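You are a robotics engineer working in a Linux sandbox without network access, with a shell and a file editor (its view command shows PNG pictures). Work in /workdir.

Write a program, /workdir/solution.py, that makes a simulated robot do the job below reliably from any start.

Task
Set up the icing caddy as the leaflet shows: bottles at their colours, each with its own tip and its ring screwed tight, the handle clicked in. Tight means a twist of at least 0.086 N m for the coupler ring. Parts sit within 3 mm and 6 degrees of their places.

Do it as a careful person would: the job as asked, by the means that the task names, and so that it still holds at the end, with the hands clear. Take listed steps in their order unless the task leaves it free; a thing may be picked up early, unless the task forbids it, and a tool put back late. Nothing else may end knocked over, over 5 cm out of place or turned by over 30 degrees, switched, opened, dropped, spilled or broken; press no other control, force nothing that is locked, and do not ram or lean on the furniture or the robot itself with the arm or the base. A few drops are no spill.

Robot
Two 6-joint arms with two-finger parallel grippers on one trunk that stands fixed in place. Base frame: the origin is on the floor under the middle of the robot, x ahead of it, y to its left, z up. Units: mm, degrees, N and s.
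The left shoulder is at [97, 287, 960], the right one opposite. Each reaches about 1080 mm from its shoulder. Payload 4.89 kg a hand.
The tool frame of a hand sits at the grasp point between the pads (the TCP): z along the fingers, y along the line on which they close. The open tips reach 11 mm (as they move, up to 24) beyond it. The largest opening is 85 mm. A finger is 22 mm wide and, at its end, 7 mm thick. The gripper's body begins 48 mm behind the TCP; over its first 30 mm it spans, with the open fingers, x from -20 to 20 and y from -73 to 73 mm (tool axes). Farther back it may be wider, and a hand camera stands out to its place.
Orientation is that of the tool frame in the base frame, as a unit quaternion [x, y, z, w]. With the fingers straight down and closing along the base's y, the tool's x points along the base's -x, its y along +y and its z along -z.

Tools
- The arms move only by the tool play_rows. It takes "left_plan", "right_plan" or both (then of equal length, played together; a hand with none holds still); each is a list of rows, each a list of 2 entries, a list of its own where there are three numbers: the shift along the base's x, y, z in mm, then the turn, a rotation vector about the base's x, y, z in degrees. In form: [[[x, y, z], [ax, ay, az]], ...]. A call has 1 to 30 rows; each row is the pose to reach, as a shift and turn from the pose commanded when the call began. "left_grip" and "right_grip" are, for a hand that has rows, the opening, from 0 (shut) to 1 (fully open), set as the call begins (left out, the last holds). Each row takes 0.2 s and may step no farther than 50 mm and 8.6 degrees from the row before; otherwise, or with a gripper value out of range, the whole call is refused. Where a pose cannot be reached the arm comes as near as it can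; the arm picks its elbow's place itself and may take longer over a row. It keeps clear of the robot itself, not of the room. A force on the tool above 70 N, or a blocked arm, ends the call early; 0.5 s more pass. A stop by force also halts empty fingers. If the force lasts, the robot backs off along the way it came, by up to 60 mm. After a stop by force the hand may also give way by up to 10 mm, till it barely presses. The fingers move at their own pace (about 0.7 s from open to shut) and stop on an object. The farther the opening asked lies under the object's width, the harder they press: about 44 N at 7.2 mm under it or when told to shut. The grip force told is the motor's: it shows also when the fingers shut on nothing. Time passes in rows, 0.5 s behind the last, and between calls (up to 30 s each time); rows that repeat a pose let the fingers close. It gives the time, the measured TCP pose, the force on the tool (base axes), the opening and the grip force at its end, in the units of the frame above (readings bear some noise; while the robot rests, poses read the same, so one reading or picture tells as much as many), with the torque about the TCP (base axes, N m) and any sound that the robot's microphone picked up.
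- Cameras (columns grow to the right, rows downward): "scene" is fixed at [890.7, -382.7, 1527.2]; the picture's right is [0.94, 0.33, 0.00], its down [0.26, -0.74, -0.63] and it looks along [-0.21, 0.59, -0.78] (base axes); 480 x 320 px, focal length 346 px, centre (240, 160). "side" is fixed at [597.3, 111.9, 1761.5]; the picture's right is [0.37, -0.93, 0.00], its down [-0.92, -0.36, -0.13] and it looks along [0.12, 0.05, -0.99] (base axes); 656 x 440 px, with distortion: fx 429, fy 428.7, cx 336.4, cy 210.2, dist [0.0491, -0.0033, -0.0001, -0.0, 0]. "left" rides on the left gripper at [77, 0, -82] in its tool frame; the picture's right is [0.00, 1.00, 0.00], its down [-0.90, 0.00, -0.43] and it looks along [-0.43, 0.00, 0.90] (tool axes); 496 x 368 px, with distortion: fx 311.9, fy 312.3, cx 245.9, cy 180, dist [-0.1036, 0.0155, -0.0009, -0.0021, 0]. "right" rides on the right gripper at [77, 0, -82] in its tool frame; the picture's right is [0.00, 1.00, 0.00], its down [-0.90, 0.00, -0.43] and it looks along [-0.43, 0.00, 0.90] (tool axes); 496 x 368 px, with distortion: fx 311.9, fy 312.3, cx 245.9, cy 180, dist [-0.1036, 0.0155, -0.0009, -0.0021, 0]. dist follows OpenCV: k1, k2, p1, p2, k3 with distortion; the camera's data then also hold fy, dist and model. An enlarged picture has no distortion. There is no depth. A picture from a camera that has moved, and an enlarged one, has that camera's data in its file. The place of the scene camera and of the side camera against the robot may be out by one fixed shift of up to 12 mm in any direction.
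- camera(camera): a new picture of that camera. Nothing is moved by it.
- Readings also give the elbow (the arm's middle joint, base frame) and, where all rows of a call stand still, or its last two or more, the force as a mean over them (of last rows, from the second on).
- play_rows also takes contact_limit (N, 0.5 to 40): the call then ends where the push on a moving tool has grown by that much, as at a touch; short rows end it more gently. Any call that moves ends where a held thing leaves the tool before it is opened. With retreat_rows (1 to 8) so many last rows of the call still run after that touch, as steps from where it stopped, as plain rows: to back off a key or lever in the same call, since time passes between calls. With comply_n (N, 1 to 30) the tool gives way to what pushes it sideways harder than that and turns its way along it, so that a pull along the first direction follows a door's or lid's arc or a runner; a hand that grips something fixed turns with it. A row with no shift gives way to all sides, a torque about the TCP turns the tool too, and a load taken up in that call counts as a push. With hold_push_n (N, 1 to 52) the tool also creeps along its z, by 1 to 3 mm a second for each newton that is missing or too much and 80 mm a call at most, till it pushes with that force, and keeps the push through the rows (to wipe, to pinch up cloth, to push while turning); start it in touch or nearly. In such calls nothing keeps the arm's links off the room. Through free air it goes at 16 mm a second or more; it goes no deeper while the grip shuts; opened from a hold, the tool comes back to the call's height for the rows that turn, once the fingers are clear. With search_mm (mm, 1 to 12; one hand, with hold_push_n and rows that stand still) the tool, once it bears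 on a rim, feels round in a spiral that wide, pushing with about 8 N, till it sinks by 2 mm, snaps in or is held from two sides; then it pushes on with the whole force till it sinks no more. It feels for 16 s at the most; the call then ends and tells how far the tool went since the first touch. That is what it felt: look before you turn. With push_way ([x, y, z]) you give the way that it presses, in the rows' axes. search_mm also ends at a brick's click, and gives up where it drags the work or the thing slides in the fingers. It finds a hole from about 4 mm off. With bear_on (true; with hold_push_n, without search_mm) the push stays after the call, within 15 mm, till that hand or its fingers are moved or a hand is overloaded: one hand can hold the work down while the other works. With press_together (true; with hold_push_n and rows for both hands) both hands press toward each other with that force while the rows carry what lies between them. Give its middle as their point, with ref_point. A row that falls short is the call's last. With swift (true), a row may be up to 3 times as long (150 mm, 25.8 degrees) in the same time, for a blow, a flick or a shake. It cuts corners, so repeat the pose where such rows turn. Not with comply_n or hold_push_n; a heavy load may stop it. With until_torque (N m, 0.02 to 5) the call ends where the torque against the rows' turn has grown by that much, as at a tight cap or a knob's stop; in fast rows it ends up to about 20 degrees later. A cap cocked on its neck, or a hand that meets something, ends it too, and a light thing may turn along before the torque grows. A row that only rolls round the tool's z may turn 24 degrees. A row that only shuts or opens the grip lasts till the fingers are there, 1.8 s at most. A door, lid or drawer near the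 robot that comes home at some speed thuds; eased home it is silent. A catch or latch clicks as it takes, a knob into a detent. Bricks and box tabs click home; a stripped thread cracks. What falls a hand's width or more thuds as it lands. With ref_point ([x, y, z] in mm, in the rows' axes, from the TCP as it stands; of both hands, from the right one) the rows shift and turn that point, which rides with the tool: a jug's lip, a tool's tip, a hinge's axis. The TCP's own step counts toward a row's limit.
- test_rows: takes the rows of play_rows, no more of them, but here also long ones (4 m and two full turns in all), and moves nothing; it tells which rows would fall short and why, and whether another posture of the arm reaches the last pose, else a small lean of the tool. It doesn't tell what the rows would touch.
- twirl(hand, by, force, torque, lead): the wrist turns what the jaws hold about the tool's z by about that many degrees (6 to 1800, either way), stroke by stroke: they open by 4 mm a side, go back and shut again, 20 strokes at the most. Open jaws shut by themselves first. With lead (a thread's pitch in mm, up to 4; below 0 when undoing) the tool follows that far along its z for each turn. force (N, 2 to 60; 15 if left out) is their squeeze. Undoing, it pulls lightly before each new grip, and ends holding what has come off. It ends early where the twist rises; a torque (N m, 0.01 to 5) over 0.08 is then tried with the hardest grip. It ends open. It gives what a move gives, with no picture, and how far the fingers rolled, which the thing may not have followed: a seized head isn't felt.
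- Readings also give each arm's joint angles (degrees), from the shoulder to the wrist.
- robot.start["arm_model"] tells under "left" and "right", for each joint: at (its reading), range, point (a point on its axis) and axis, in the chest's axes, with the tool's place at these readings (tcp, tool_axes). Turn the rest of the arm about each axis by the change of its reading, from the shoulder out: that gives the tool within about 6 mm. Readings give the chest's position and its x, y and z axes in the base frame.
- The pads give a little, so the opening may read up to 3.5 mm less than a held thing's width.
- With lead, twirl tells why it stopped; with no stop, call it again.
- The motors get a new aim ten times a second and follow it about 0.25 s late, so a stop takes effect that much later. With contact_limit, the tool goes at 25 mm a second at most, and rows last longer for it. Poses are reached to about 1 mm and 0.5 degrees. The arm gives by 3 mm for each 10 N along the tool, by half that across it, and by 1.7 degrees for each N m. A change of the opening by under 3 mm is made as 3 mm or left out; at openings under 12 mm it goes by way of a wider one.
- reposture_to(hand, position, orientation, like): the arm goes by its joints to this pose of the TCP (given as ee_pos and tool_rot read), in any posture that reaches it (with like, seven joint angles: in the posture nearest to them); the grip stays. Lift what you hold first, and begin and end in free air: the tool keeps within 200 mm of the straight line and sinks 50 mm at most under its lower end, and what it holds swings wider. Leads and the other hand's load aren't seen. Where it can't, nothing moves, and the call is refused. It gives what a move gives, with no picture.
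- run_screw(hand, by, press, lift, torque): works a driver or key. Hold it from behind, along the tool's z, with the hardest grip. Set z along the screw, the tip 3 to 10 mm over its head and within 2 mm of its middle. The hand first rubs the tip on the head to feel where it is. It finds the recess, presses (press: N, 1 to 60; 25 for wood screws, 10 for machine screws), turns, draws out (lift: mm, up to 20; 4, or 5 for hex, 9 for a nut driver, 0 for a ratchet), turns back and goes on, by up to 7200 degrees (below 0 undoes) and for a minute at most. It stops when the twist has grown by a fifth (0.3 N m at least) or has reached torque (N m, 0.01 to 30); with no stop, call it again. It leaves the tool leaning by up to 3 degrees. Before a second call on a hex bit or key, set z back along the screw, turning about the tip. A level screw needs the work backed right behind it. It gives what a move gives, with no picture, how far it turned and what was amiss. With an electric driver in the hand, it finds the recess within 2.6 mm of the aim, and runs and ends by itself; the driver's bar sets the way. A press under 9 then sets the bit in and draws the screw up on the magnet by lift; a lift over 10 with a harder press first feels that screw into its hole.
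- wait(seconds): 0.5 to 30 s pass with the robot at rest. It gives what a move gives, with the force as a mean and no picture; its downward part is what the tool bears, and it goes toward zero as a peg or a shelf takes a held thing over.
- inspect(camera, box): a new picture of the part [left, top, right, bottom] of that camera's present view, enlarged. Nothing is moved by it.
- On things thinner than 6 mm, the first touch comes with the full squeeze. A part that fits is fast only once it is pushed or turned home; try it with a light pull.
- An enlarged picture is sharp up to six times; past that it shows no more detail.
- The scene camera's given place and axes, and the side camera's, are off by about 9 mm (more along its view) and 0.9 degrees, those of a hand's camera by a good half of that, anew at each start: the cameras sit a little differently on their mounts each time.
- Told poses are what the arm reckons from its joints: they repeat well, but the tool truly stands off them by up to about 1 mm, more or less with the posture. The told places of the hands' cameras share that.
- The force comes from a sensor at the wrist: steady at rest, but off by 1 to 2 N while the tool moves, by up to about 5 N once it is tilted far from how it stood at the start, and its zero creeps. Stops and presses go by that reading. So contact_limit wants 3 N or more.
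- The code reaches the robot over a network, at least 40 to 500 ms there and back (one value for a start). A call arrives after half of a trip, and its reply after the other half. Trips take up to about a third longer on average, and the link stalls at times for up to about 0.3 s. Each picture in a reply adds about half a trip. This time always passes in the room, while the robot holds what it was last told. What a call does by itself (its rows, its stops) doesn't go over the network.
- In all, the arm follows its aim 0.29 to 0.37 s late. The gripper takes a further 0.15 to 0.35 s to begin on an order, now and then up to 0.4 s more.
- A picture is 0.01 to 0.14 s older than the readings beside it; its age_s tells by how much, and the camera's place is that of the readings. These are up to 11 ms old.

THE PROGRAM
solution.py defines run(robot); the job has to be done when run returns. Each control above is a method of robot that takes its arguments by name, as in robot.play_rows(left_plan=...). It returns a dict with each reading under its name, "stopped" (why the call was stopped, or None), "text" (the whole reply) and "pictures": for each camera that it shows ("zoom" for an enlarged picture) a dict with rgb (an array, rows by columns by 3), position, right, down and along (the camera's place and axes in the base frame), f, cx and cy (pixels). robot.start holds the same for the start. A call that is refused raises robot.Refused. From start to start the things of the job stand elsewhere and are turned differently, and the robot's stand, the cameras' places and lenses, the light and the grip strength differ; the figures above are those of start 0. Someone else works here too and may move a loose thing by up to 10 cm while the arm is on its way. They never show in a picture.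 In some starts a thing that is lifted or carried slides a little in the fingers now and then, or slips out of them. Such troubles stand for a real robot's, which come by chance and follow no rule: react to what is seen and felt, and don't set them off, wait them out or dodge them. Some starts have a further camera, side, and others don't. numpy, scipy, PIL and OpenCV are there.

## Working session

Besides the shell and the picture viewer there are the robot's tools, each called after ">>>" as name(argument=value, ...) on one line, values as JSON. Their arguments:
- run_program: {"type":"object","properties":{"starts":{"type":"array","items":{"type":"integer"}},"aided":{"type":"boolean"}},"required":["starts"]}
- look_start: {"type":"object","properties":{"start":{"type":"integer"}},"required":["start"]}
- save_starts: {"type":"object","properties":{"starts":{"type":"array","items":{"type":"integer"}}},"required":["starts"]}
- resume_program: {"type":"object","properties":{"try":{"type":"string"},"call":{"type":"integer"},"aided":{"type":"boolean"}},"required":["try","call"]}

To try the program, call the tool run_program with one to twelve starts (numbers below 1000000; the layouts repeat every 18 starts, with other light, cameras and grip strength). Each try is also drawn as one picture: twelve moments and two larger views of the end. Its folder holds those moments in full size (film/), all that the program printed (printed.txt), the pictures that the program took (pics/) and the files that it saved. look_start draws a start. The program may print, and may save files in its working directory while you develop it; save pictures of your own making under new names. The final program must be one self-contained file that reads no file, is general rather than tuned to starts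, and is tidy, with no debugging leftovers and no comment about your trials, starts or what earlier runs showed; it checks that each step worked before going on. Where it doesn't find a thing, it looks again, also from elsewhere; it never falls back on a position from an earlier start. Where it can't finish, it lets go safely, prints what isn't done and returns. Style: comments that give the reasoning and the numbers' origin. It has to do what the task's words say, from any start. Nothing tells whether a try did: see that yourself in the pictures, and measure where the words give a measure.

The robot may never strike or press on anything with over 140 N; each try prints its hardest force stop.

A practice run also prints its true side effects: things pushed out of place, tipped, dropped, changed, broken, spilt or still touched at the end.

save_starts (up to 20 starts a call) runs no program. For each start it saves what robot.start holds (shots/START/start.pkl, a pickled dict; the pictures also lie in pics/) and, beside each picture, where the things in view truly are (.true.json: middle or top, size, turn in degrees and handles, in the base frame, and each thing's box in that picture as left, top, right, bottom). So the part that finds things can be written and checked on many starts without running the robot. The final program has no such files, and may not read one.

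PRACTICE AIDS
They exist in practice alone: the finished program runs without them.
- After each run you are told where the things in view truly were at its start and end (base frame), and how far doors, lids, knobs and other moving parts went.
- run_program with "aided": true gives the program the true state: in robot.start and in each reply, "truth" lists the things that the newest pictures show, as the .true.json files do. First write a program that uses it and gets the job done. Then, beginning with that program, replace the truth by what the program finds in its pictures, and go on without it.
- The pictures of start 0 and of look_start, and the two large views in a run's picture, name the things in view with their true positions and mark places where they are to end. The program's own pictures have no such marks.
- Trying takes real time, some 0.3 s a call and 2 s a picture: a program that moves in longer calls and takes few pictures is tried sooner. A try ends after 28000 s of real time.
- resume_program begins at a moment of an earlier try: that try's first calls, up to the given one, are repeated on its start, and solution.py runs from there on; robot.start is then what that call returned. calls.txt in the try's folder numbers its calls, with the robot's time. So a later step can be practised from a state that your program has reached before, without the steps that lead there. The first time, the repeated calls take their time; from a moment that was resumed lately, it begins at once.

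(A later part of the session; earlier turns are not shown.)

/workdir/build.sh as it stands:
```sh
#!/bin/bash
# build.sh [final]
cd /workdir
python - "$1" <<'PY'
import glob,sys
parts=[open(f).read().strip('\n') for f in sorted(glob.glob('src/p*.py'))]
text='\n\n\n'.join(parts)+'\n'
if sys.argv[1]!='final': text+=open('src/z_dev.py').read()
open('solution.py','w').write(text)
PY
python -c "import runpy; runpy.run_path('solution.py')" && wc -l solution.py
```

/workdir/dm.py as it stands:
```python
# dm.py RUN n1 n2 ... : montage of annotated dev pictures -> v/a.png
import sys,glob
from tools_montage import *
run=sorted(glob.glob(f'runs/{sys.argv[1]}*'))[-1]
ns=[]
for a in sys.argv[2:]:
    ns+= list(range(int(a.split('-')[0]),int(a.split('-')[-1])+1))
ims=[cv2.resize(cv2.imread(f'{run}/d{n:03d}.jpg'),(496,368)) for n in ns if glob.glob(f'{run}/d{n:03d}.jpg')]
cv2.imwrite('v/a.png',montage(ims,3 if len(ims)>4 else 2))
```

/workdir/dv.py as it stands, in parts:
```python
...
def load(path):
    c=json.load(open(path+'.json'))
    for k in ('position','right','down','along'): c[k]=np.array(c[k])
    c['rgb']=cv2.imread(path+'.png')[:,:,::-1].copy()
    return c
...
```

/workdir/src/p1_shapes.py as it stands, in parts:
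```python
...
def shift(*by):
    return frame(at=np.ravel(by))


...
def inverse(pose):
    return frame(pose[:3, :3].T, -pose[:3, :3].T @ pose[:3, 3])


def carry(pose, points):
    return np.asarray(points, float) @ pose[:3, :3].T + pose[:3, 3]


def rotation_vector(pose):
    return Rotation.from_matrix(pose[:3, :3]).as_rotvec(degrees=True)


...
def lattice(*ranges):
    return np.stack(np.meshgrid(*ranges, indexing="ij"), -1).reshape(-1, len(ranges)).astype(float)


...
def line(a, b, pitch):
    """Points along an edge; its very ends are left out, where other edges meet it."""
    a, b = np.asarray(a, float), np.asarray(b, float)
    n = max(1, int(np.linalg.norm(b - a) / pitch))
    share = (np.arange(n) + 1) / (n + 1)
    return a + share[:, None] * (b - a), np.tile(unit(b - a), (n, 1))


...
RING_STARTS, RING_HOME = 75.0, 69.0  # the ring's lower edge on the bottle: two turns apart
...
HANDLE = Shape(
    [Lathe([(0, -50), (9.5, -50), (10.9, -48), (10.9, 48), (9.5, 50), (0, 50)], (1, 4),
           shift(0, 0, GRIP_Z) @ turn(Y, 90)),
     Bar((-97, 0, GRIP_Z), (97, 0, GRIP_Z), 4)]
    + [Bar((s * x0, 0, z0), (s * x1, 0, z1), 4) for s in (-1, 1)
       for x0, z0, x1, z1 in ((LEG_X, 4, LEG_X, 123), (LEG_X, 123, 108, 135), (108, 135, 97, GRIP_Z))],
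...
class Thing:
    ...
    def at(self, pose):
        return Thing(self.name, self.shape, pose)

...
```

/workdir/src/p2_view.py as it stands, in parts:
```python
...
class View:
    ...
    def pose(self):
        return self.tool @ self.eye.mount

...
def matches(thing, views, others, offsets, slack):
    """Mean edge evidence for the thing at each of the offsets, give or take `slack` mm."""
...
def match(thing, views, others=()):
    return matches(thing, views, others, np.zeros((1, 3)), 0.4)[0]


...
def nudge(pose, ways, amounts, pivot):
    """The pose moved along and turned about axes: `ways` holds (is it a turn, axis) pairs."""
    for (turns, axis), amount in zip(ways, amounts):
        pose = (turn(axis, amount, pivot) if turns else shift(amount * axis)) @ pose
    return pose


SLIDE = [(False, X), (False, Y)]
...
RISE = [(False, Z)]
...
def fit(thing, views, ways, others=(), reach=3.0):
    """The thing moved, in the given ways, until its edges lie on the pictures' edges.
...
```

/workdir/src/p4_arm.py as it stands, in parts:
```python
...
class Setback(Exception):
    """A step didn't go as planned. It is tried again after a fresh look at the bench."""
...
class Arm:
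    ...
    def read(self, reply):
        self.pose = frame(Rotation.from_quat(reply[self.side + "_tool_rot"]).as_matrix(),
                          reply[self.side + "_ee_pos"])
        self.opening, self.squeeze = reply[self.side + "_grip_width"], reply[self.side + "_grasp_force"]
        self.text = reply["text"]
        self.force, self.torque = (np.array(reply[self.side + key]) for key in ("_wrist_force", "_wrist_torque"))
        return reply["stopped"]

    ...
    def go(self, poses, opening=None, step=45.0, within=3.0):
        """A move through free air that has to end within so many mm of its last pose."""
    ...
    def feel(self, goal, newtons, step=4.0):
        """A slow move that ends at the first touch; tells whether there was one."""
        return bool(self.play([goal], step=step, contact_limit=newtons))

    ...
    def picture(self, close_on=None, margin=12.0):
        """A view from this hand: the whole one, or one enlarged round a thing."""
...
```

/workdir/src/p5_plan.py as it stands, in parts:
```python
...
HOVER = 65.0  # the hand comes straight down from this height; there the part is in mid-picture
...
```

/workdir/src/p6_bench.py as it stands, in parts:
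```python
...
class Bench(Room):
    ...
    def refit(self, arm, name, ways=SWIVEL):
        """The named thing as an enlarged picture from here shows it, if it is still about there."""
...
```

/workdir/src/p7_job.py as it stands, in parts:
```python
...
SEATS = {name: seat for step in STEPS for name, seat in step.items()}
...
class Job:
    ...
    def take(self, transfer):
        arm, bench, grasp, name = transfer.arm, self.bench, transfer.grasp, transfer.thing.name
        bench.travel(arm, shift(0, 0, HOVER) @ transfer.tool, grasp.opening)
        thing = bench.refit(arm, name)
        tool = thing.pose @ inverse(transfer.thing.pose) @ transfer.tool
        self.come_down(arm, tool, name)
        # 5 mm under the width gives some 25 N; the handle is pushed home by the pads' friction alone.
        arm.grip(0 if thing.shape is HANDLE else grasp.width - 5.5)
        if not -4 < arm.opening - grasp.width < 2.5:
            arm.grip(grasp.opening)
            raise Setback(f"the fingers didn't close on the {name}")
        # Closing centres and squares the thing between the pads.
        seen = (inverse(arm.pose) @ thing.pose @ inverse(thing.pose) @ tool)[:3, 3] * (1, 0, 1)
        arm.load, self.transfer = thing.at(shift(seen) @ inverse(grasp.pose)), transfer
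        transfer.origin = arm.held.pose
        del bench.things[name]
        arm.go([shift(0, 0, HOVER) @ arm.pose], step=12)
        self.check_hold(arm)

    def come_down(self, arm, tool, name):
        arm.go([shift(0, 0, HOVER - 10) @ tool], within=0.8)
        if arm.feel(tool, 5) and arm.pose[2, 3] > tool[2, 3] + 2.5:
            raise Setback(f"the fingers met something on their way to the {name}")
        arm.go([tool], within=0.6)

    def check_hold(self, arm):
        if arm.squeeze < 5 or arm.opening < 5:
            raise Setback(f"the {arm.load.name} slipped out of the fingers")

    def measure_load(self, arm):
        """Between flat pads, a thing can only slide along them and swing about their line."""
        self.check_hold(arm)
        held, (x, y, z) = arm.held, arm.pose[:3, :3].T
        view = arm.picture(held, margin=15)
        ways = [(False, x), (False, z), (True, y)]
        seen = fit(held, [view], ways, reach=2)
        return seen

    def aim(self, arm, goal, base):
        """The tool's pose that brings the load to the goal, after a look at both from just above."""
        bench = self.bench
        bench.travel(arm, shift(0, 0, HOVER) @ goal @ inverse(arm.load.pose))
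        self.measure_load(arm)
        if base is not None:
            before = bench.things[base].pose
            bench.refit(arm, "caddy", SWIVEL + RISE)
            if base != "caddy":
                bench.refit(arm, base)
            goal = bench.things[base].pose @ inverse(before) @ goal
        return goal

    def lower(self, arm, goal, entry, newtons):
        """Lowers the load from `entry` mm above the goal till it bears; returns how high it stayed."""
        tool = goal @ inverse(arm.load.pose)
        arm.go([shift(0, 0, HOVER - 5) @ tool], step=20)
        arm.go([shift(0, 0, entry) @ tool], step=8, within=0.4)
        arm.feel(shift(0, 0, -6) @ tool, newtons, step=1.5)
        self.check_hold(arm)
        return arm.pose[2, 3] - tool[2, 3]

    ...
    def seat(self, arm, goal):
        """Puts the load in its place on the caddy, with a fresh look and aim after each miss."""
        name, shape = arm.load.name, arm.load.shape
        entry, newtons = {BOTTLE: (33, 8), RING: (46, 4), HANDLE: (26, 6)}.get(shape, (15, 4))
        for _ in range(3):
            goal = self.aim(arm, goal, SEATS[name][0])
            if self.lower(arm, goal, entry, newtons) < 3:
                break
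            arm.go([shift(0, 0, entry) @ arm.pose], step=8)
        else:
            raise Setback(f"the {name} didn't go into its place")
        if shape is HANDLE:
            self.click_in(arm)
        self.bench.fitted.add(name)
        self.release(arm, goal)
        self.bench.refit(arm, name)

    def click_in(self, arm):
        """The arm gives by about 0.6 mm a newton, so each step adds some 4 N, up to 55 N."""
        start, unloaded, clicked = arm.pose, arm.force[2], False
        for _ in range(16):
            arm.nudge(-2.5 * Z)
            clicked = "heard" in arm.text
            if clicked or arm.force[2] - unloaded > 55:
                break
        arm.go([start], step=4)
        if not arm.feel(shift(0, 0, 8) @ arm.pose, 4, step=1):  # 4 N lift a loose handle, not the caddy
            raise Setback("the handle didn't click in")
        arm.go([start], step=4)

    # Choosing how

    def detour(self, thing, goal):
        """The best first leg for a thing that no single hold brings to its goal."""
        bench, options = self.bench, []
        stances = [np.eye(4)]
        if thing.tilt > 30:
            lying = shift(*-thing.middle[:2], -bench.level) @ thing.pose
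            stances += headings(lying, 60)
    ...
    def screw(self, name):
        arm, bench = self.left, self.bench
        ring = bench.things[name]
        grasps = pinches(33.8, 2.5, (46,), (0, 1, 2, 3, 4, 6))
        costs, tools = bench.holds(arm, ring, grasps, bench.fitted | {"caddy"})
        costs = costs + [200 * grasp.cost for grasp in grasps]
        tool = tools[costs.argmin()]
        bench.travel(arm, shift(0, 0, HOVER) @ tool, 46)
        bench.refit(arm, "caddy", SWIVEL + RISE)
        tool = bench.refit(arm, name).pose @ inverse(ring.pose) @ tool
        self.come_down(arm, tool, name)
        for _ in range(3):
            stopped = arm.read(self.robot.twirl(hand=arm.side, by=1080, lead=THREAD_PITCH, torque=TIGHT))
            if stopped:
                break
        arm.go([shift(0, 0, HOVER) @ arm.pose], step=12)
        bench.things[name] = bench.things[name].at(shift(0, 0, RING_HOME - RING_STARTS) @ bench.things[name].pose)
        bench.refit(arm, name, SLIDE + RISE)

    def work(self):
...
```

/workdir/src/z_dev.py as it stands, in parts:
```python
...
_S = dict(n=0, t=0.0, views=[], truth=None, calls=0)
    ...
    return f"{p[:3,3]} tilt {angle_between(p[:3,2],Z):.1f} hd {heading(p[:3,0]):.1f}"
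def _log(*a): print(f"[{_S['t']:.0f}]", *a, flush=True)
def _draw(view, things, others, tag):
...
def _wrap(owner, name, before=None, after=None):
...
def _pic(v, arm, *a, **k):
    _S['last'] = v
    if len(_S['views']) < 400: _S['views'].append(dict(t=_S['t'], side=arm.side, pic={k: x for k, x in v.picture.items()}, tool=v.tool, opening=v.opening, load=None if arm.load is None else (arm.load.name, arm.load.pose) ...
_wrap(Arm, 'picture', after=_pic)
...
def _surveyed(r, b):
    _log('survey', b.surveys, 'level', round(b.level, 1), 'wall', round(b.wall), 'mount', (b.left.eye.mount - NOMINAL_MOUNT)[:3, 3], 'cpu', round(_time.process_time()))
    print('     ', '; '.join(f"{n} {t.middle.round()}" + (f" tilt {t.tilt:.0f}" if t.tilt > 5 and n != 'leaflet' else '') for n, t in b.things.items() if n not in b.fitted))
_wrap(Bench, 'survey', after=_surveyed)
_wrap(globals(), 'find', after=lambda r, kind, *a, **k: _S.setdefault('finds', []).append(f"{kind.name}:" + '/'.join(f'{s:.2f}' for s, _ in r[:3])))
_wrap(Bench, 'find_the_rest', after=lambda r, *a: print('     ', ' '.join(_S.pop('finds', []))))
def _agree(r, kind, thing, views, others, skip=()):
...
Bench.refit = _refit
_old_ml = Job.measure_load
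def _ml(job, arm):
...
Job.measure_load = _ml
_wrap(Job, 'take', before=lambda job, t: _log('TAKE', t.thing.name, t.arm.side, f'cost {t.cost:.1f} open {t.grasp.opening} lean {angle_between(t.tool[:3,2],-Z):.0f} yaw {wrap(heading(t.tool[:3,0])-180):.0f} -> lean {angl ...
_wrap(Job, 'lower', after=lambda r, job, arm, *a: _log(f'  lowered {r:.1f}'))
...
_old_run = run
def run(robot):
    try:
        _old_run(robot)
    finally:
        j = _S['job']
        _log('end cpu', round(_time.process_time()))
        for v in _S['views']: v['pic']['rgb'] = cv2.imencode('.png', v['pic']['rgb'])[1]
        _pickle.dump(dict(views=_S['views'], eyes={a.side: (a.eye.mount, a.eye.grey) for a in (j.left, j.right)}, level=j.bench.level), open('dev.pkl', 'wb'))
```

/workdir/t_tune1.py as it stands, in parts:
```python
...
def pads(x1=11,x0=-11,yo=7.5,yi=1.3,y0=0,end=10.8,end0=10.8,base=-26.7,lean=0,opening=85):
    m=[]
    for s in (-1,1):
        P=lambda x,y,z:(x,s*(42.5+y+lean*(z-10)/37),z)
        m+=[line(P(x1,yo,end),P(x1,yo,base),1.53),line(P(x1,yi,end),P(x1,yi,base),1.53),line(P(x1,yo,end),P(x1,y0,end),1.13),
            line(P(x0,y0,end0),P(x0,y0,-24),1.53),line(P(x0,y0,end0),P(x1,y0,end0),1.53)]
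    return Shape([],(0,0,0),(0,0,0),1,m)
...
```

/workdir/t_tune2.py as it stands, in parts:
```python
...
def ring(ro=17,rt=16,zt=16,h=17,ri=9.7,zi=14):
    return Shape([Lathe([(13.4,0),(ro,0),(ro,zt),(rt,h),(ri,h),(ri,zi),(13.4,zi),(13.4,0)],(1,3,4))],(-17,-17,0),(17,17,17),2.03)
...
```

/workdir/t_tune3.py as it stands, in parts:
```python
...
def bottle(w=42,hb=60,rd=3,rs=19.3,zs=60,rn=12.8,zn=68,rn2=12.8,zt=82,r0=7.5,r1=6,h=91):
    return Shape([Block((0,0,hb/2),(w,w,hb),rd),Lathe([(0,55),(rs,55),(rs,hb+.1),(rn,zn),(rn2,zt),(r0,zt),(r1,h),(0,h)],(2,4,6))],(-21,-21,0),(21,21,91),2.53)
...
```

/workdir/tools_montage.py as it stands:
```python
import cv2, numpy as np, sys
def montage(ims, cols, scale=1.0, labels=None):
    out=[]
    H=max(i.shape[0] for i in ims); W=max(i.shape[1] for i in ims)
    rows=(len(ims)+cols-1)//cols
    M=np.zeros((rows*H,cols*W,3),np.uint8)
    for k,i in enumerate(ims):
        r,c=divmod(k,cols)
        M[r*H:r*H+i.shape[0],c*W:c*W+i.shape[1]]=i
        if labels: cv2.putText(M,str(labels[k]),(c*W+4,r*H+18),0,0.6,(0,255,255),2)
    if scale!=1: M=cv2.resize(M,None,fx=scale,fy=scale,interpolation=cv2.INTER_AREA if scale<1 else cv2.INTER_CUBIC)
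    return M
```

>>> run_program(starts=[5])

```text
start 5: the program ran to its end; ended at 1469 s after 529 calls; force stops 0; side effects: none; picture: runs/016_start5/film.png
truly, at the start (base frame, mm): pink icing bottle middle [807.0, 484.0, 785.0], turned 42.0 degrees; silver icing tip middle [749.0, 48.0, 757.0], turned -153.0 degrees; green icing bottle middle [684.0, 376.0, 785.0], turned 145.0 degrees; gold icing tip middle [790.0, -43.0, 757.0], turned 152.0 degrees; blue icing bottle middle [894.0, 499.0, 785.0], turned -106.0 degrees; black icing tip middle [783.0, 103.0, 757.0], turned -53.0 degrees; coupler ring middle [741.0, 193.0, 748.0], turned 96.0 degrees; coupler ring middle [661.0, 166.0, 748.0], turned -53.0 degrees; coupler ring middle [736.0, -13.0, 748.0], turned 96.0 degrees; caddy handle middle [834.0, 584.0, 819.0], turned 5.0 degrees; glass storage jar middle [419.0, 761.0, 1030.0], turned 9.0 degrees; golden syrup bottle middle [278.0, 733.0, 1031.0], turned -1.0 degrees; tape spool middle [808.0, -272.0, 825.0], turned 155.0 degrees; empty core middle [808.0, -272.0, 824.0], turned 108.0 degrees; nozzle stand middle [856.0, 75.0, 751.0], turned -90.0 degrees; wide tape dispenser middle [776.0, -289.0, 797.0], turned -90.0 degrees
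truly, at the end (base frame, mm): pink icing bottle middle [768.0, 578.0, 831.0], turned 95.0 degrees; silver icing tip middle [768.0, 578.0, 885.0], turned -35.0 degrees; green icing bottle middle [834.0, 584.0, 831.0], turned 5.0 degrees; gold icing tip middle [834.0, 584.0, 885.0], turned -52.0 degrees; blue icing bottle middle [900.0, 589.0, 831.0], turned -84.0 degrees; black icing tip middle [900.0, 589.0, 885.0], turned 27.0 degrees; coupler ring middle [834.0, 584.0, 864.0], turned -113.0 degrees; coupler ring middle [900.0, 589.0, 864.0], turned 79.0 degrees; coupler ring middle [768.0, 578.0, 864.0], turned 174.0 degrees; caddy handle middle [834.0, 584.0, 870.0], turned 5.0 degrees; glass storage jar middle [419.0, 761.0, 1030.0], turned 9.0 degrees; golden syrup bottle middle [278.0, 733.0, 1031.0], turned -1.0 degrees
', 'strokes: 7', 'stopped: the twist at the wrist rose to the torque asked for']
[646]   refit pink ring d [-1.6  0.   1.7] turn [0. 0. 0.] m 0.36 #49
[646] TAKE green ring left cost 5.6 open 52 lean 6 yaw -15 -> lean 6 yaw 61 [836.  300.5 827.3]
[653]   refit green ring d [-0.3 -0.3  0. ] turn [ 0.  0. -0.] m 0.48 #50
[674]   load green ring d [ 0.5 -0.  -0.1] turn [ 0.  -0.3  0. ] m 0.40->0.44 w 33.6 g 20.8 #51
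[674]   refit caddy d [-0.9  0.3 -0.1] turn [ 0.   0.  -0.4] m 0.64 #52
[674]   refit green bottle d [ 0.3 -0.1 -0. ] turn [-0.  -0.  -0.7] m 0.53 #53
[693]     l [833.8 298.9 854.3] F [ 0.6 -0.7  2.4] Tz 0.02 w 33.2 g 20.9 | touch 
[693]   lowered 0.3
[698]   refit green ring d [-0.3  0.6  0. ] turn [-0.  0. -0.] m 0.39 #54
[698] SCREW green ring
[702]   refit caddy d [ 0.1 -0.5  0.3] turn [0. 0. 0.] m 0.62 #55
[702]   refit green ring d [-0.3 -0.4  0. ] turn [-0.  0. -0.] m 0.39 #56
[778]     l [835.7 300.1 848.6] F [ 0.8 -0.9  0.1] Tz -0.01 w 49.1 g 0.0 | the twist at the wrist rose to the torque asked for ['fingers rolled: 717.0', 'strokes: 7', 'stopped: the twist at the wrist rose to the torque asked for']
[781]   refit green ring d [-0.3 -0.3  2.9] turn [0. 0. 0.] m 0.34 #57
[781] TAKE handle left cost 10.3 open 50 lean 24 yaw 5 -> lean 24 yaw -91 [835.8 299.8 760.5]
[786]   refit handle d [-0.4  0.4  0. ] turn [0.  0.  0.1] m 0.49 #58
[808]   load handle d [-1.7 -0.   1.4] turn [ 0. -1. -0.] m 0.35->0.36 w 21.6 g 36.3 #59
[808]   refit caddy d [-0.1  0.2 -0.7] turn [ 0.   0.  -0.1] m 0.60 #60
[822]     l [834.2 300.5 907.6] F [ 2.3 -0.6  2.3] Tz 0.01 w 21.6 g 35.3 | touch 
[822]   lowered 2.9
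[832]     l [833.4 300.5 906. ] F [-1.2 -0.7 20.6] Tz 0.02 w 21.6 g 35.9 |  ['heard: snap']
Setback: the handle didn't click in.
[843]   load handle d [-0.1  0.  -0.1] turn [-0.  -0.3  0. ] m 0.44->0.45 w 21.6 g 35.6 #61
[854]     l [834.5 583.4 902.8] F [-0.6  3.3 10.1] Tz 0.07 w 61.2 g 7.6 | touch 
[854]   lowered 13.0
Setback: the caddy isn't clearly seen.
Setback: the caddy isn't clearly seen.
Setback: the caddy isn't clearly seen.
Setback: the caddy isn't clearly seen.
Setback: the caddy isn't clearly seen.
Setback: the caddy isn't clearly seen.
Setback: the caddy isn't clearly seen.
Setback: the caddy isn't clearly seen.
Setback: the caddy isn't clearly seen.
Setback: the caddy isn't clearly seen.
Setback: the caddy isn't clearly seen.
Setback: the caddy isn't clearly seen.
Setback: the leaflet isn't in sight.
Not done: handle.
[1469] end cpu 46
```

```bash
cd /workdir && cut -c1-330 runs/016_start5/printed.txt | head -120
```

```text
[72]   close black tip [783.7 103.2 757.8] tilt 0 edges 0.58 colour 1.00
[84]   close gold tip [790.2 -43.4 757.8] tilt 0 edges 0.49 colour 0.96
[98]   close silver tip [748.9  47.8 757.8] tilt 0 edges 0.49 colour 0.82
      caddy:0.54 leaflet:0.71/0.33/0.30 rest:0.58/0.44/0.42 rack:0.64/0.30/0.25 pink bottle:0.45/0.03/0.03 green bottle:0.40 blue bottle:0.45/0.03/0.00 pink ring:0.60/0.60/0.57 green ring:0.60/0.57/0.10 blue ring:0.57/0.10 black tip:0.55/0.19/0.00 gold tip:0.46/0.00/0.00 silver tip:0.34/0.16/0.15
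[98] survey 1 level 740.8 wall 679 mount [ 1.2 -0.2 -5.2] cpu 18
      caddy [836. 300. 761.]; leaflet [1019.  220.  865.]; rest [835. 584. 758.]; rack [856.  75. 752.]; pink bottle [807. 484. 786.]; green bottle [685. 376. 786.]; blue bottle [894. 499. 786.]; pink ring [737. -13. 749.]; green ring [741. 193. 749.]; blue ring [661. 166. 749.]; handle [834. 584. 820.]; black tip [784. 103. 758
[98] TAKE blue bottle left cost 2.1 open 60 lean 12 yaw 74 -> lean 12 yaw -0 [836.3 234.1 752.8]
[105]   refit blue bottle d [0. 0. 0.] turn [0.  0.  0.4] m 0.58 #7
[128]   load blue bottle d [-0.6 -0.   1.5] turn [0.  0.6 0. ] m 0.40->0.47 w 40.7 g 21.3 #8
[128]   refit caddy d [-0.1 -0.2  0.3] turn [ 0.  0. -0.] m 0.67 #9
[144]     l [831.9 233.6 813.1] F [ 1.3 -0.2  0.9] Tz 0.0 w 40.7 g 20.6 | touch 
[144]   lowered -0.2
[148]   refit blue bottle d [-0.  -0.2 -0. ] turn [ 0.  -0.  -0.2] m 0.54 #10
[148] TAKE pink bottle left cost 1.5 open 60 lean 0 yaw 42 -> lean 0 yaw -0 [836.2 366.  753. ]
[153]   refit pink bottle d [-0.3  0.  -0. ] turn [0.  0.  1.4] m 0.58 #11
[170]   load pink bottle d [-2.2 -0.   2.7] turn [-0.   1.8 -0. ] m 0.34->0.42 w 40.7 g 21.1 #12
[170]   refit caddy d [ 0.2  0.  -0.9] turn [ 0.  0. -0.] m 0.64 #13
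[186]     l [836.9 366.1 811.3] F [ 1.  -0.2  0.8] Tz 0.0 w 40.7 g 20.9 | touch 
[186]   lowered 0.6
[191]   refit pink bottle d [ 0.6 -0.  -0. ] turn [0.  0.  0.4] m 0.55 #14
[191] TAKE green bottle left cost 2.2 open 60 lean 0 yaw -36 -> lean 0 yaw 90 [836.4 300.  752.2]
[196]   refit green bottle d [-0.5  0.5  0. ] turn [0.  0.  0.7] m 0.51 #15
[220]   load green bottle d [-2.6  0.   3.1] turn [0.  1.7 0. ] m 0.30->0.43 w 40.7 g 19.9 #16
[220]   refit caddy d [-0.2  0.3  0. ] turn [0. 0. 0.] m 0.58 #17
[234]     l [835.8 300.3 811.2] F [0.9 0.3 0.7] Tz 0.01 w 40.7 g 20.1 | touch 
[234]   lowered 0.7
[239]   refit green bottle d [-0.3  0.4  0. ] turn [-0.  -0.  -0.1] m 0.60 #18
[239] TAKE black tip left cost 5.4 open 32 lean 6 yaw 0 -> lean 6 yaw -15 [836.2 234.1 834.2]
[247]   refit black tip d [-0.2 -0.1  0. ] turn [ 0.  0. -0.] m 0.55 #19
[266]   load black tip d [ 2.9 -0.  -2.3] turn [-0.  -1.6  0. ] m 0.29->0.44 w 17.2 g 21.0 #20
[266]   refit caddy d [0.3 0.1 0.2] turn [ 0.  0. -0.] m 0.59 #21
[266]   refit blue bottle d [ 0.2 -0.  -0. ] turn [ 0.  -0.  -0.7] m 0.58 #22
[280]     l [838.9 233.3 862.5] F [ 1.  -0.1  0.9] Tz 0.01 w 17.2 g 21.1 | touch 
[280]   lowered 0.5
[285]   refit black tip d [-0.4 -0.1  0. ] turn [ 0. -0. -0.] m 0.58 #23
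[285] TAKE silver tip left cost 5.4 open 32 lean 12 yaw -30 -> lean 12 yaw 0 [837.2 366.3 834.4]
[290]   refit silver tip d [-0.1 -0.2  0. ] turn [0. 0. 0.] m 0.47 #24
[312]   load silver tip d [ 1.3 -0.  -1.2] turn [ 0.  -4.7 -0. ] m 0.46->0.52 w 16.8 g 19.7 #25
[312]   refit caddy d [-0.1 -0.3  0.2] turn [ 0.  0. -0.] m 0.64 #26
[312]   refit pink bottle d [-0.2 -0.  -0. ] turn [-0.  -0.  -0.6] m 0.58 #27
[326]     l [830.7 366.  864.2] F [ 1.5 -0.5  1.5] Tz 0.02 w 16.8 g 19.2 | touch 
[326]   lowered 1.1
[331]   refit silver tip d [ 0.6 -0.2  0. ] turn [-0. -0.  0.] m 0.48 #28
[331] TAKE gold tip left cost 5.5 open 32 lean 6 yaw -30 -> lean 6 yaw 30 [836.  300.5 834.6]
[336]   refit gold tip d [ 0.2 -0.   0. ] turn [ 0.  0. -0.] m 0.46 #29
[359]   load gold tip d [ 1.9 -0.  -1.9] turn [-0.  -1.2 -0. ] m 0.26->0.23 w 17.2 g 20.7 #30
[359]   refit caddy d [-0.1  0.4  0.1] turn [0. 0. 0.] m 0.62 #31
[359]   refit green bottle d [-0.2  0.2  0. ] turn [-0.   0.   0.9] m 0.57 #32
[374]     l [833.6 300.1 862.5] F [ 1.4 -0.9  1.4] Tz 0.02 w 17.2 g 21.4 | touch 
[374]   lowered 0.1
[378]   refit gold tip d [0.2 0.2 0. ] turn [-0. -0. -0.] m 0.45 #33
[378] TAKE blue ring left cost 5.4 open 52 lean 0 yaw -15 -> lean 0 yaw 29 [836.5 234.3 827.7]
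[384]   refit blue ring d [ 0.2 -0.5  0. ] turn [ 0.  0. -0.] m 0.46 #34
[406]   load blue ring d [0.1 0.  0.2] turn [-0.  -0.3  0. ] m 0.41->0.45 w 33.6 g 21.1 #35
[406]   refit caddy d [ 0.1 -0.3 -0.2] turn [ 0.  0. -0.] m 0.60 #36
[406]   refit blue bottle d [ 0.  -0.3  0. ] turn [-0.   0.   1.4] m 0.56 #37
[425]     l [836.9 233.9 853.6] F [0.9 0.4 0.7] Tz 0.0 w 33.6 g 21.0 | touch 
[425]   lowered 0.8
[429]   refit blue ring d [0.2 0.5 0. ] turn [ 0.  0. -0.] m 0.40 #38
[429] SCREW blue ring
[433]   refit caddy d [-0.2 -0.1  0.1] turn [0. 0. 0.] m 0.62 #39
[433]   refit blue ring d [ 0. -0.  0.] turn [ 0.  0. -0.] m 0.39 #40
[510]     l [836.7 233.9 847.8] F [ 1.1 -0.3  0.1] Tz -0.01 w 50.4 g 0.0 | the twist at the wrist rose to the torque asked for ['fingers rolled: 727.0', 'strokes: 7', 'stopped: the twist at the wrist rose to the torque asked for']
[513]   refit blue ring d [-2.   0.4  3.2] turn [0. 0. 0.] m 0.40 #41
[513] TAKE pink ring left cost 5.5 open 52 lean 6 yaw -30 -> lean 6 yaw -30 [836.7 366.1 827.6]
[518]   refit pink ring d [-0.2 -0.5  0. ] turn [ 0.  0. -0.] m 0.46 #42
[539]   load pink ring d [-0.4 -0.   0.2] turn [-0. -0. -0.] m 0.40->0.40 w 33.6 g 21.1 #43
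[539]   refit caddy d [ 0.1 -0.3 -0.1] turn [ 0.  0. -0.] m 0.59 #44
[539]   refit pink bottle d [ 0.2  0.  -0. ] turn [0.  0.  1.4] m 0.52 #45
[558]     l [834.5 367.3 854.6] F [1.3 0.2 0.9] Tz -0.02 w 33.6 g 20.4 | touch 
[558]   lowered 0.4
[563]   refit pink ring d [0.  0.1 0. ] turn [ 0. -0. -0.] m 0.42 #46
[563] SCREW pink ring
[567]   refit caddy d [ 0.2  0.1 -0.2] turn [ 0.  0. -0.] m 0.61 #47
[567]   refit pink ring d [-0.1  0.   0. ] turn [ 0. -0. -0.] m 0.40 #48
[644]     l [837.6 367.4 848. ] F [-0.1 -0.4  0.1] Tz 0.0 w 50.0 g 0.0 | the twist at the wrist rose to the torque asked for ['fingers rolled: 742.0', 'strokes: 7', 'stopped: the twist at the wrist rose to the torque asked for']
[646]   refit pink ring d [-1.6  0.   1.7] turn [0. 0. 0.] m 0.36 #49
[646] TAKE green ring left cost 5.6 open 52 lean 6 yaw -15 -> lean 6 yaw 61 [836.  300.5 827.3]
[653]   refit green ring d [-0.3 -0.3  0. ] turn [ 0.  0. -0.] m 0.48 #50
[674]   load green ring d [ 0.5 -0.  -0.1] turn [ 0.  -0.3  0. ] m 0.40->0.44 w 33.6 g 20.8 #51
[674]   refit caddy d [-0.9  0.3 -0.1] turn [ 0.   0.  -0.4] m 0.64 #52
[674]   refit green bottle d [ 0.3 -0.1 -0. ] turn [-0.  -0.  -0.7] m 0.53 #53
[693]     l [833.8 298.9 854.3] F [ 0.6 -0.7  2.4] Tz 0.02 w 33.2 g 20.9 | touch 
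[693]   lowered 0.3
[698]   refit green ring d [-0.3  0.6  0. ] turn [-0.  0. -0.] m 0.39 #54
[698] SCREW green ring
[702]   refit caddy d [ 0.1 -0.5  0.3] turn [0. 0. 0.] m 0.62 #55
[702]   refit green ring d [-0.3 -0.4  0. ] turn [-0.  0. -0.] m 0.39 #56
[778]     l [835.7 300.1 848.6] F [ 0.8 -0.9  0.1] Tz -0.01 w 49.1 g 0.0 | the twist at the wrist rose to the torque asked for ['fingers rolled: 717.0', 'strokes: 7', 'stopped: the twist at the wrist rose to the torque asked for']
[781]   refit green ring d [-0.3 -0.3  2.9] turn [0. 0. 0.] m 0.34 #57
[781] TAKE handle left cost 10.3 open 50 lean 24 yaw 5 -> lean 24 yaw -91 [835.8 299.8 760.5]
[786]   refit handle d [-0.4  0.4  0. ] turn [0.  0.  0.1] m 0.49 #58
[808]   load handle d [-1.7 -0.   1.4] turn [ 0. -1. -0.] m 0.35->0.36 w 21.6 g 36.3 #59
[808]   refit caddy d [-0.1  0.2 -0.7] turn [ 0.   0.  -0.1] m 0.60 #60
[822]     l [834.2 300.5 907.6] F [ 2.3 -0.6  2.3] Tz 0.01 w 21.6 g 35.3 | touch 
[822]   lowered 2.9
[832]     l [833.4 300.5 906. ] F [-1.2 -0.7 20.6] Tz 0.02 w 21.6 g 35.9 |  ['heard: snap']
Setback: the handle didn't click in.
[843]   load handle d [-0.1  0.  -0.1] turn [-0.  -0.3  0. ] m 0.44->0.45 w 21.6 g 35.6 #61
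[854]     l [834.5 583.4 902.8] F [-0.6  3.3 10.1] Tz 0.07 w 61.2 g 7.6 | touch 
[854]   lowered 13.0
Setback: the caddy isn't clearly seen.
Setback: the caddy isn't clearly seen.
Setback: the caddy isn't clearly seen.
Setback: the caddy isn't clearly seen.
Setback: the caddy isn't clearly seen.
Setback: the caddy isn't clearly seen.
Setback: the caddy isn't clearly seen.
Setback: the caddy isn't clearly seen.
Setback: the caddy isn't clearly seen.
Setback: the caddy isn't clearly seen.
Setback: the caddy isn't clearly seen.
Setback: the caddy isn't clearly seen.
Setback: the leaflet isn't in sight.
Not done: handle.
[1469] end cpu 46
```

```bash
cd /workdir && python dm.py 016 1 5 7 8 9 10 22 23 25 26 38 40
```

```text
(no output)
```

View /workdir/v/a.png

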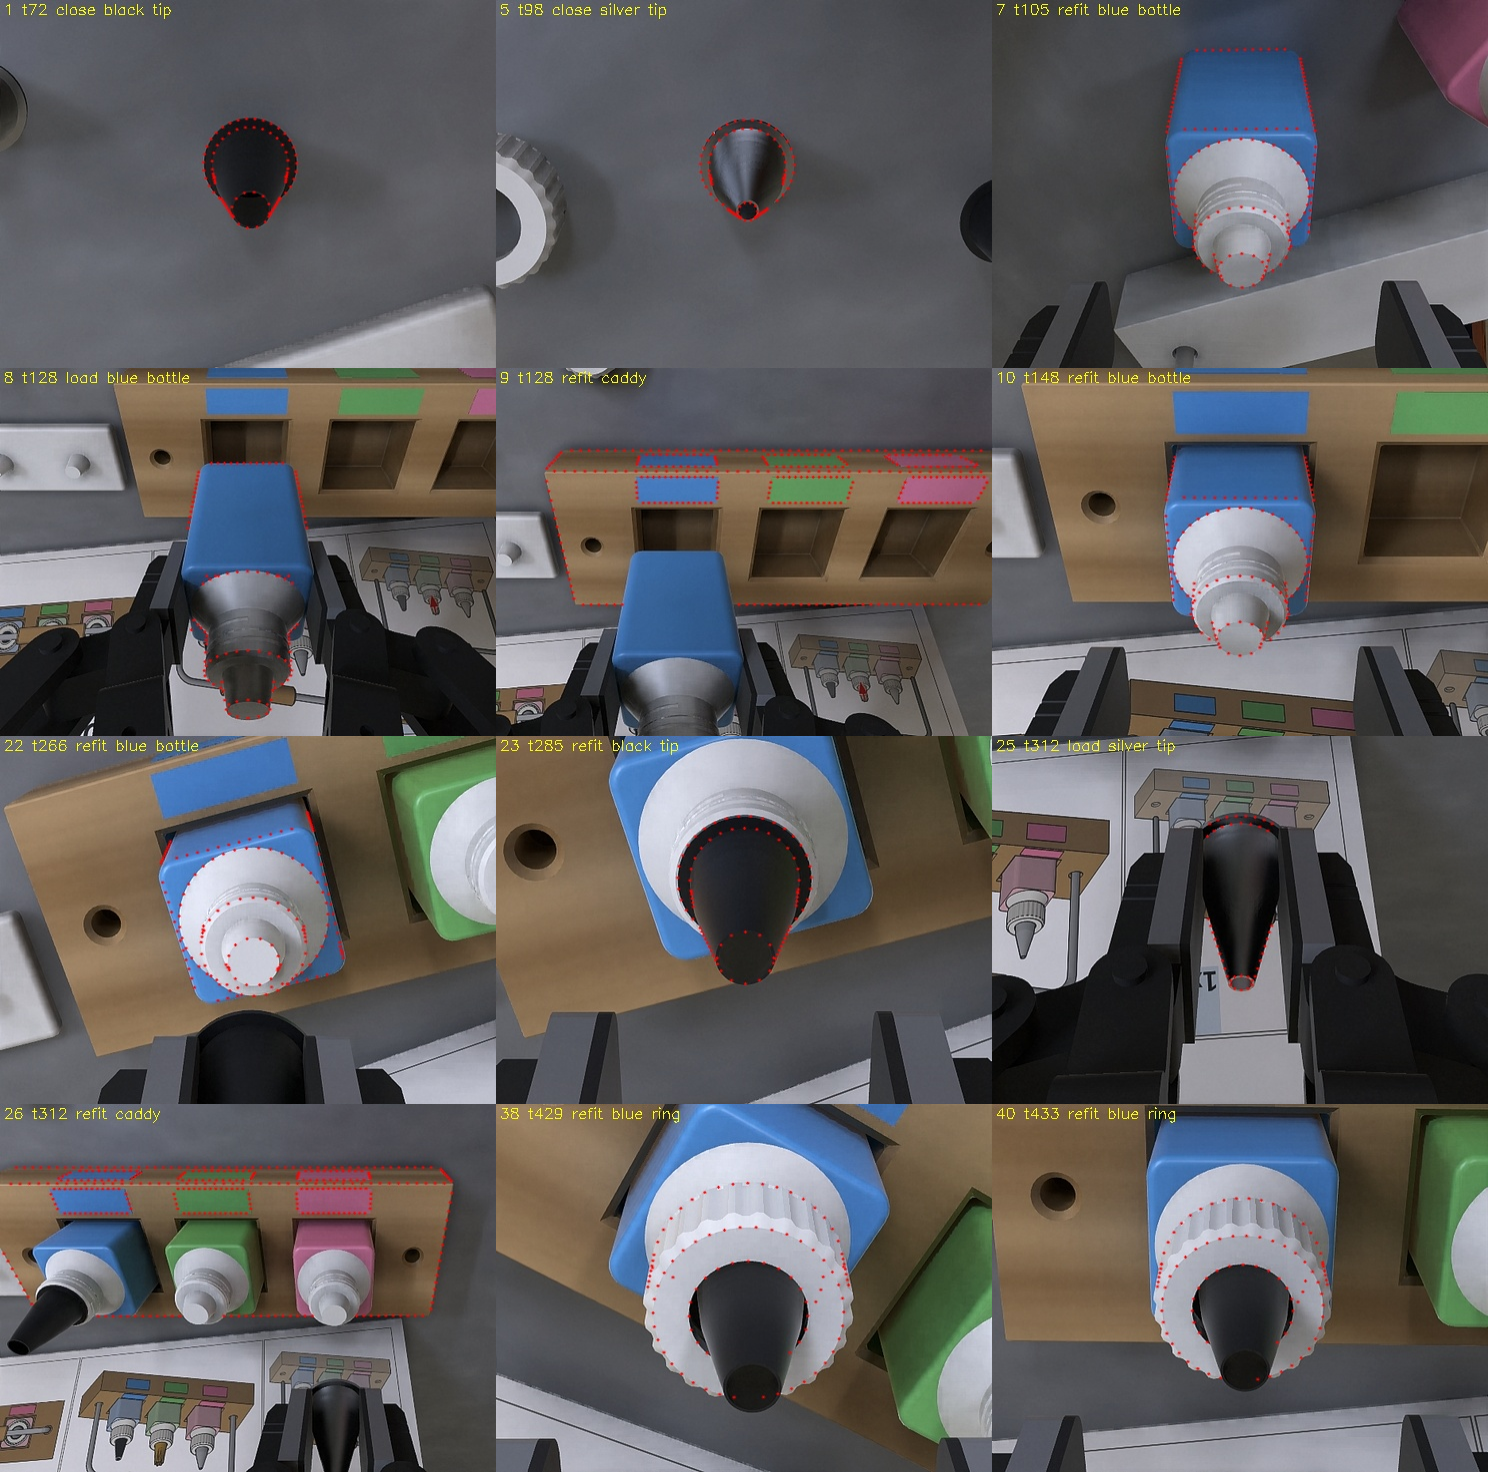

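```bash
cd /workdir && python - <<'EOF'
p=open('src/p7_job.py').read()
a=p.index('        # Closing centres and squares'); b=p.index('    def come_down')
p=p[:a]+'''        # Closing centres and squares the thing between the pads.
        short = (inverse(arm.pose) @ tool)[:3, 3] * (1, 0, 1)
        arm.load, self.transfer = thing.at(shift(short) @ inverse(grasp.pose)), transfer
        transfer.origin = arm.held.pose
        del bench.things[name]
        transfer.outline = self.outline_in_hand(arm, arm.load)
        arm.go([shift(0, 0, HOVER) @ arm.pose], step=12)
        self.check_hold(arm)

'''+p[b:]
a=p.index('    def measure_load'); b=p.index('    def aim(')
p=p[:a]+'''    def outline_in_hand(self, arm, expected):
        """Between flat pads, a thing can only slide along them and swing about their line."""
        held, (x, y, z) = expected.at(arm.pose @ expected.pose), arm.pose[:3, :3].T
        view = arm.picture(held, margin=15)
        offsets = lattice(np.arange(-12, 12.1, 1.5), np.arange(-9, 18.1, 1.5)) @ [x, z]
        scores = matches(held, [view], (), offsets, slack=0.8) - 0.004 * np.linalg.norm(offsets, axis=1)
        held = fit(held.at(shift(offsets[scores.argmax()]) @ held.pose), [view], [(False, x), (False, z), (True, y)], reach=2)
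        return held.at(inverse(arm.pose) @ held.pose)

    def measure_load(self, arm):
        self.check_hold(arm)
        outline = self.outline_in_hand(arm, self.transfer.outline)
        return outline

'''+p[b:]
p=p.replace('''            if self.lower(arm, goal, entry, newtons) < 3:''','''            if self.lower(arm, goal, entry, newtons) < (8 if shape is HANDLE else 3):''')
a=p.index('    def click_in'); b=p.index('    # Choosing how')
p=p[:a]+'''    def click_in(self, arm):
        """Pushes the handle home, tries it with a light pull and leaves it without strain."""
        unloaded = self.transfer.weight
        for _ in range(2):
            for _ in range(20):  # the arm gives by 0.3 to 0.6 mm a newton, so a step adds 4 to 8 N
                if arm.nudge(-2.5 * Z) or "heard" in arm.text or arm.force[2] - unloaded > 55:
                    break
            depth = arm.pose[2, 3]
            # 4 N lift a loose handle, but not the caddy with its bottles (10 N).
            while arm.force[2] - unloaded > -4 and arm.pose[2, 3] < depth + 8:
                arm.nudge(np.clip(0.25 * (arm.force[2] - unloaded + 5), 0.8, 5) * Z)
            if arm.force[2] - unloaded <= -4:
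                arm.nudge(-2 * Z)
                return
        raise Setback("the handle didn't click in")

'''+p[b:]
p=p.replace('''        arm.feel(shift(0, 0, -6) @ tool, newtons, step=1.5)
''','''        self.transfer.weight = arm.force[2]
        arm.feel(shift(0, 0, -6) @ tool, newtons, step=1.5)
''')
p=p.replace('''        bench.things[name] = bench.things[name].at(shift(0, 0, RING_HOME - RING_STARTS) @ bench.things[name].pose)
        bench.refit(arm, name, SLIDE + RISE)
''','''        bottle = bench.refit(arm, SEATS[name][0])
        bench.things[name] = ring.at(bottle.pose @ shift(0, 0, RING_HOME))
        bench.refit(arm, name, RISE)
''')
open('src/p7_job.py','w').write(p)

p=open('src/z_dev.py').read()
p=p.replace('''def _log(*a): print(f"[{_S['t']:.0f}]", *a, flush=True)''','''_print = print
_LOG = open('log.txt', 'w')
def print(*a):
    _print(f"[{_S['t']:.0f}]", *a); _print(f"[{_S['t']:.0f}] >>>", *a, file=_LOG, flush=True)
def _log(*a): _print(f"[{_S['t']:.0f}]", *a, file=_LOG, flush=True)''')
p=p.replace("    print('     ', '; '","    _log('     ', '; '").replace("*a: print('     '","*a: _log('     '")
a=p.index('_old_ml = Job.measure_load'); b=p.index("_wrap(Job, 'take'")
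p=p[:a]+'''def _truth_of(thing):
    if not _S['truth']: return None
    key = {'handle': 'caddy handle', 'caddy': 'icing caddy'}.get(thing.name) or ('ring' if 'ring' in thing.name else thing.name.replace(' ', ' icing '))
    c = [t for t in _S['truth'] if key in t['name']]
    return min(c, key=lambda t: np.linalg.norm(t['centre'] - thing.middle)) if c else None
def _oih(r, job, arm, expected):
    new = r.at(arm.pose @ r.pose); t = _truth_of(new)
    tr = '' if t is None else f"TRUE d {carry(inverse(arm.pose), t['centre']) - arm.load.middle} tilt {t['tilt']} (believed {arm.held.tilt:.0f})"
    _log('  in hand', r.name, 'd', r.middle - expected.middle, 'turn', rotation_vector(r.pose @ inverse(expected.pose))[1].round(1), f"m {match(expected.at(arm.pose @ expected.pose), [_S['last']]):.2f}->{match(new, [_S['last']]):.2f}", 'w', arm.opening, 'g', arm.squeeze, f"#{_S['n']+1}", tr)
    _draw(_S['last'], [new], [], 'load ' + r.name)
_wrap(Job, 'outline_in_hand', after=_oih)
class _Robot:
    def __init__(s, r): s.r = r; s.start = r.start; s.Refused = r.Refused
    def __getattr__(s, n):
        def call(**k):
            o = getattr(s.r, n)(**k)
            if o.get('truth') and o.get('pictures'): _S['truth'] = o['truth']
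            return o
        return call
'''+p[b:]
p=p.replace("        _old_run(robot)\n","        _old_run(_Robot(robot))\n")
p=p.replace("things={n: t.pose","truth=_S['truth'], things={n: t.pose")
open('src/z_dev.py','w').write(p)
EOF
./build.sh
```

```text
1628 solution.py
```

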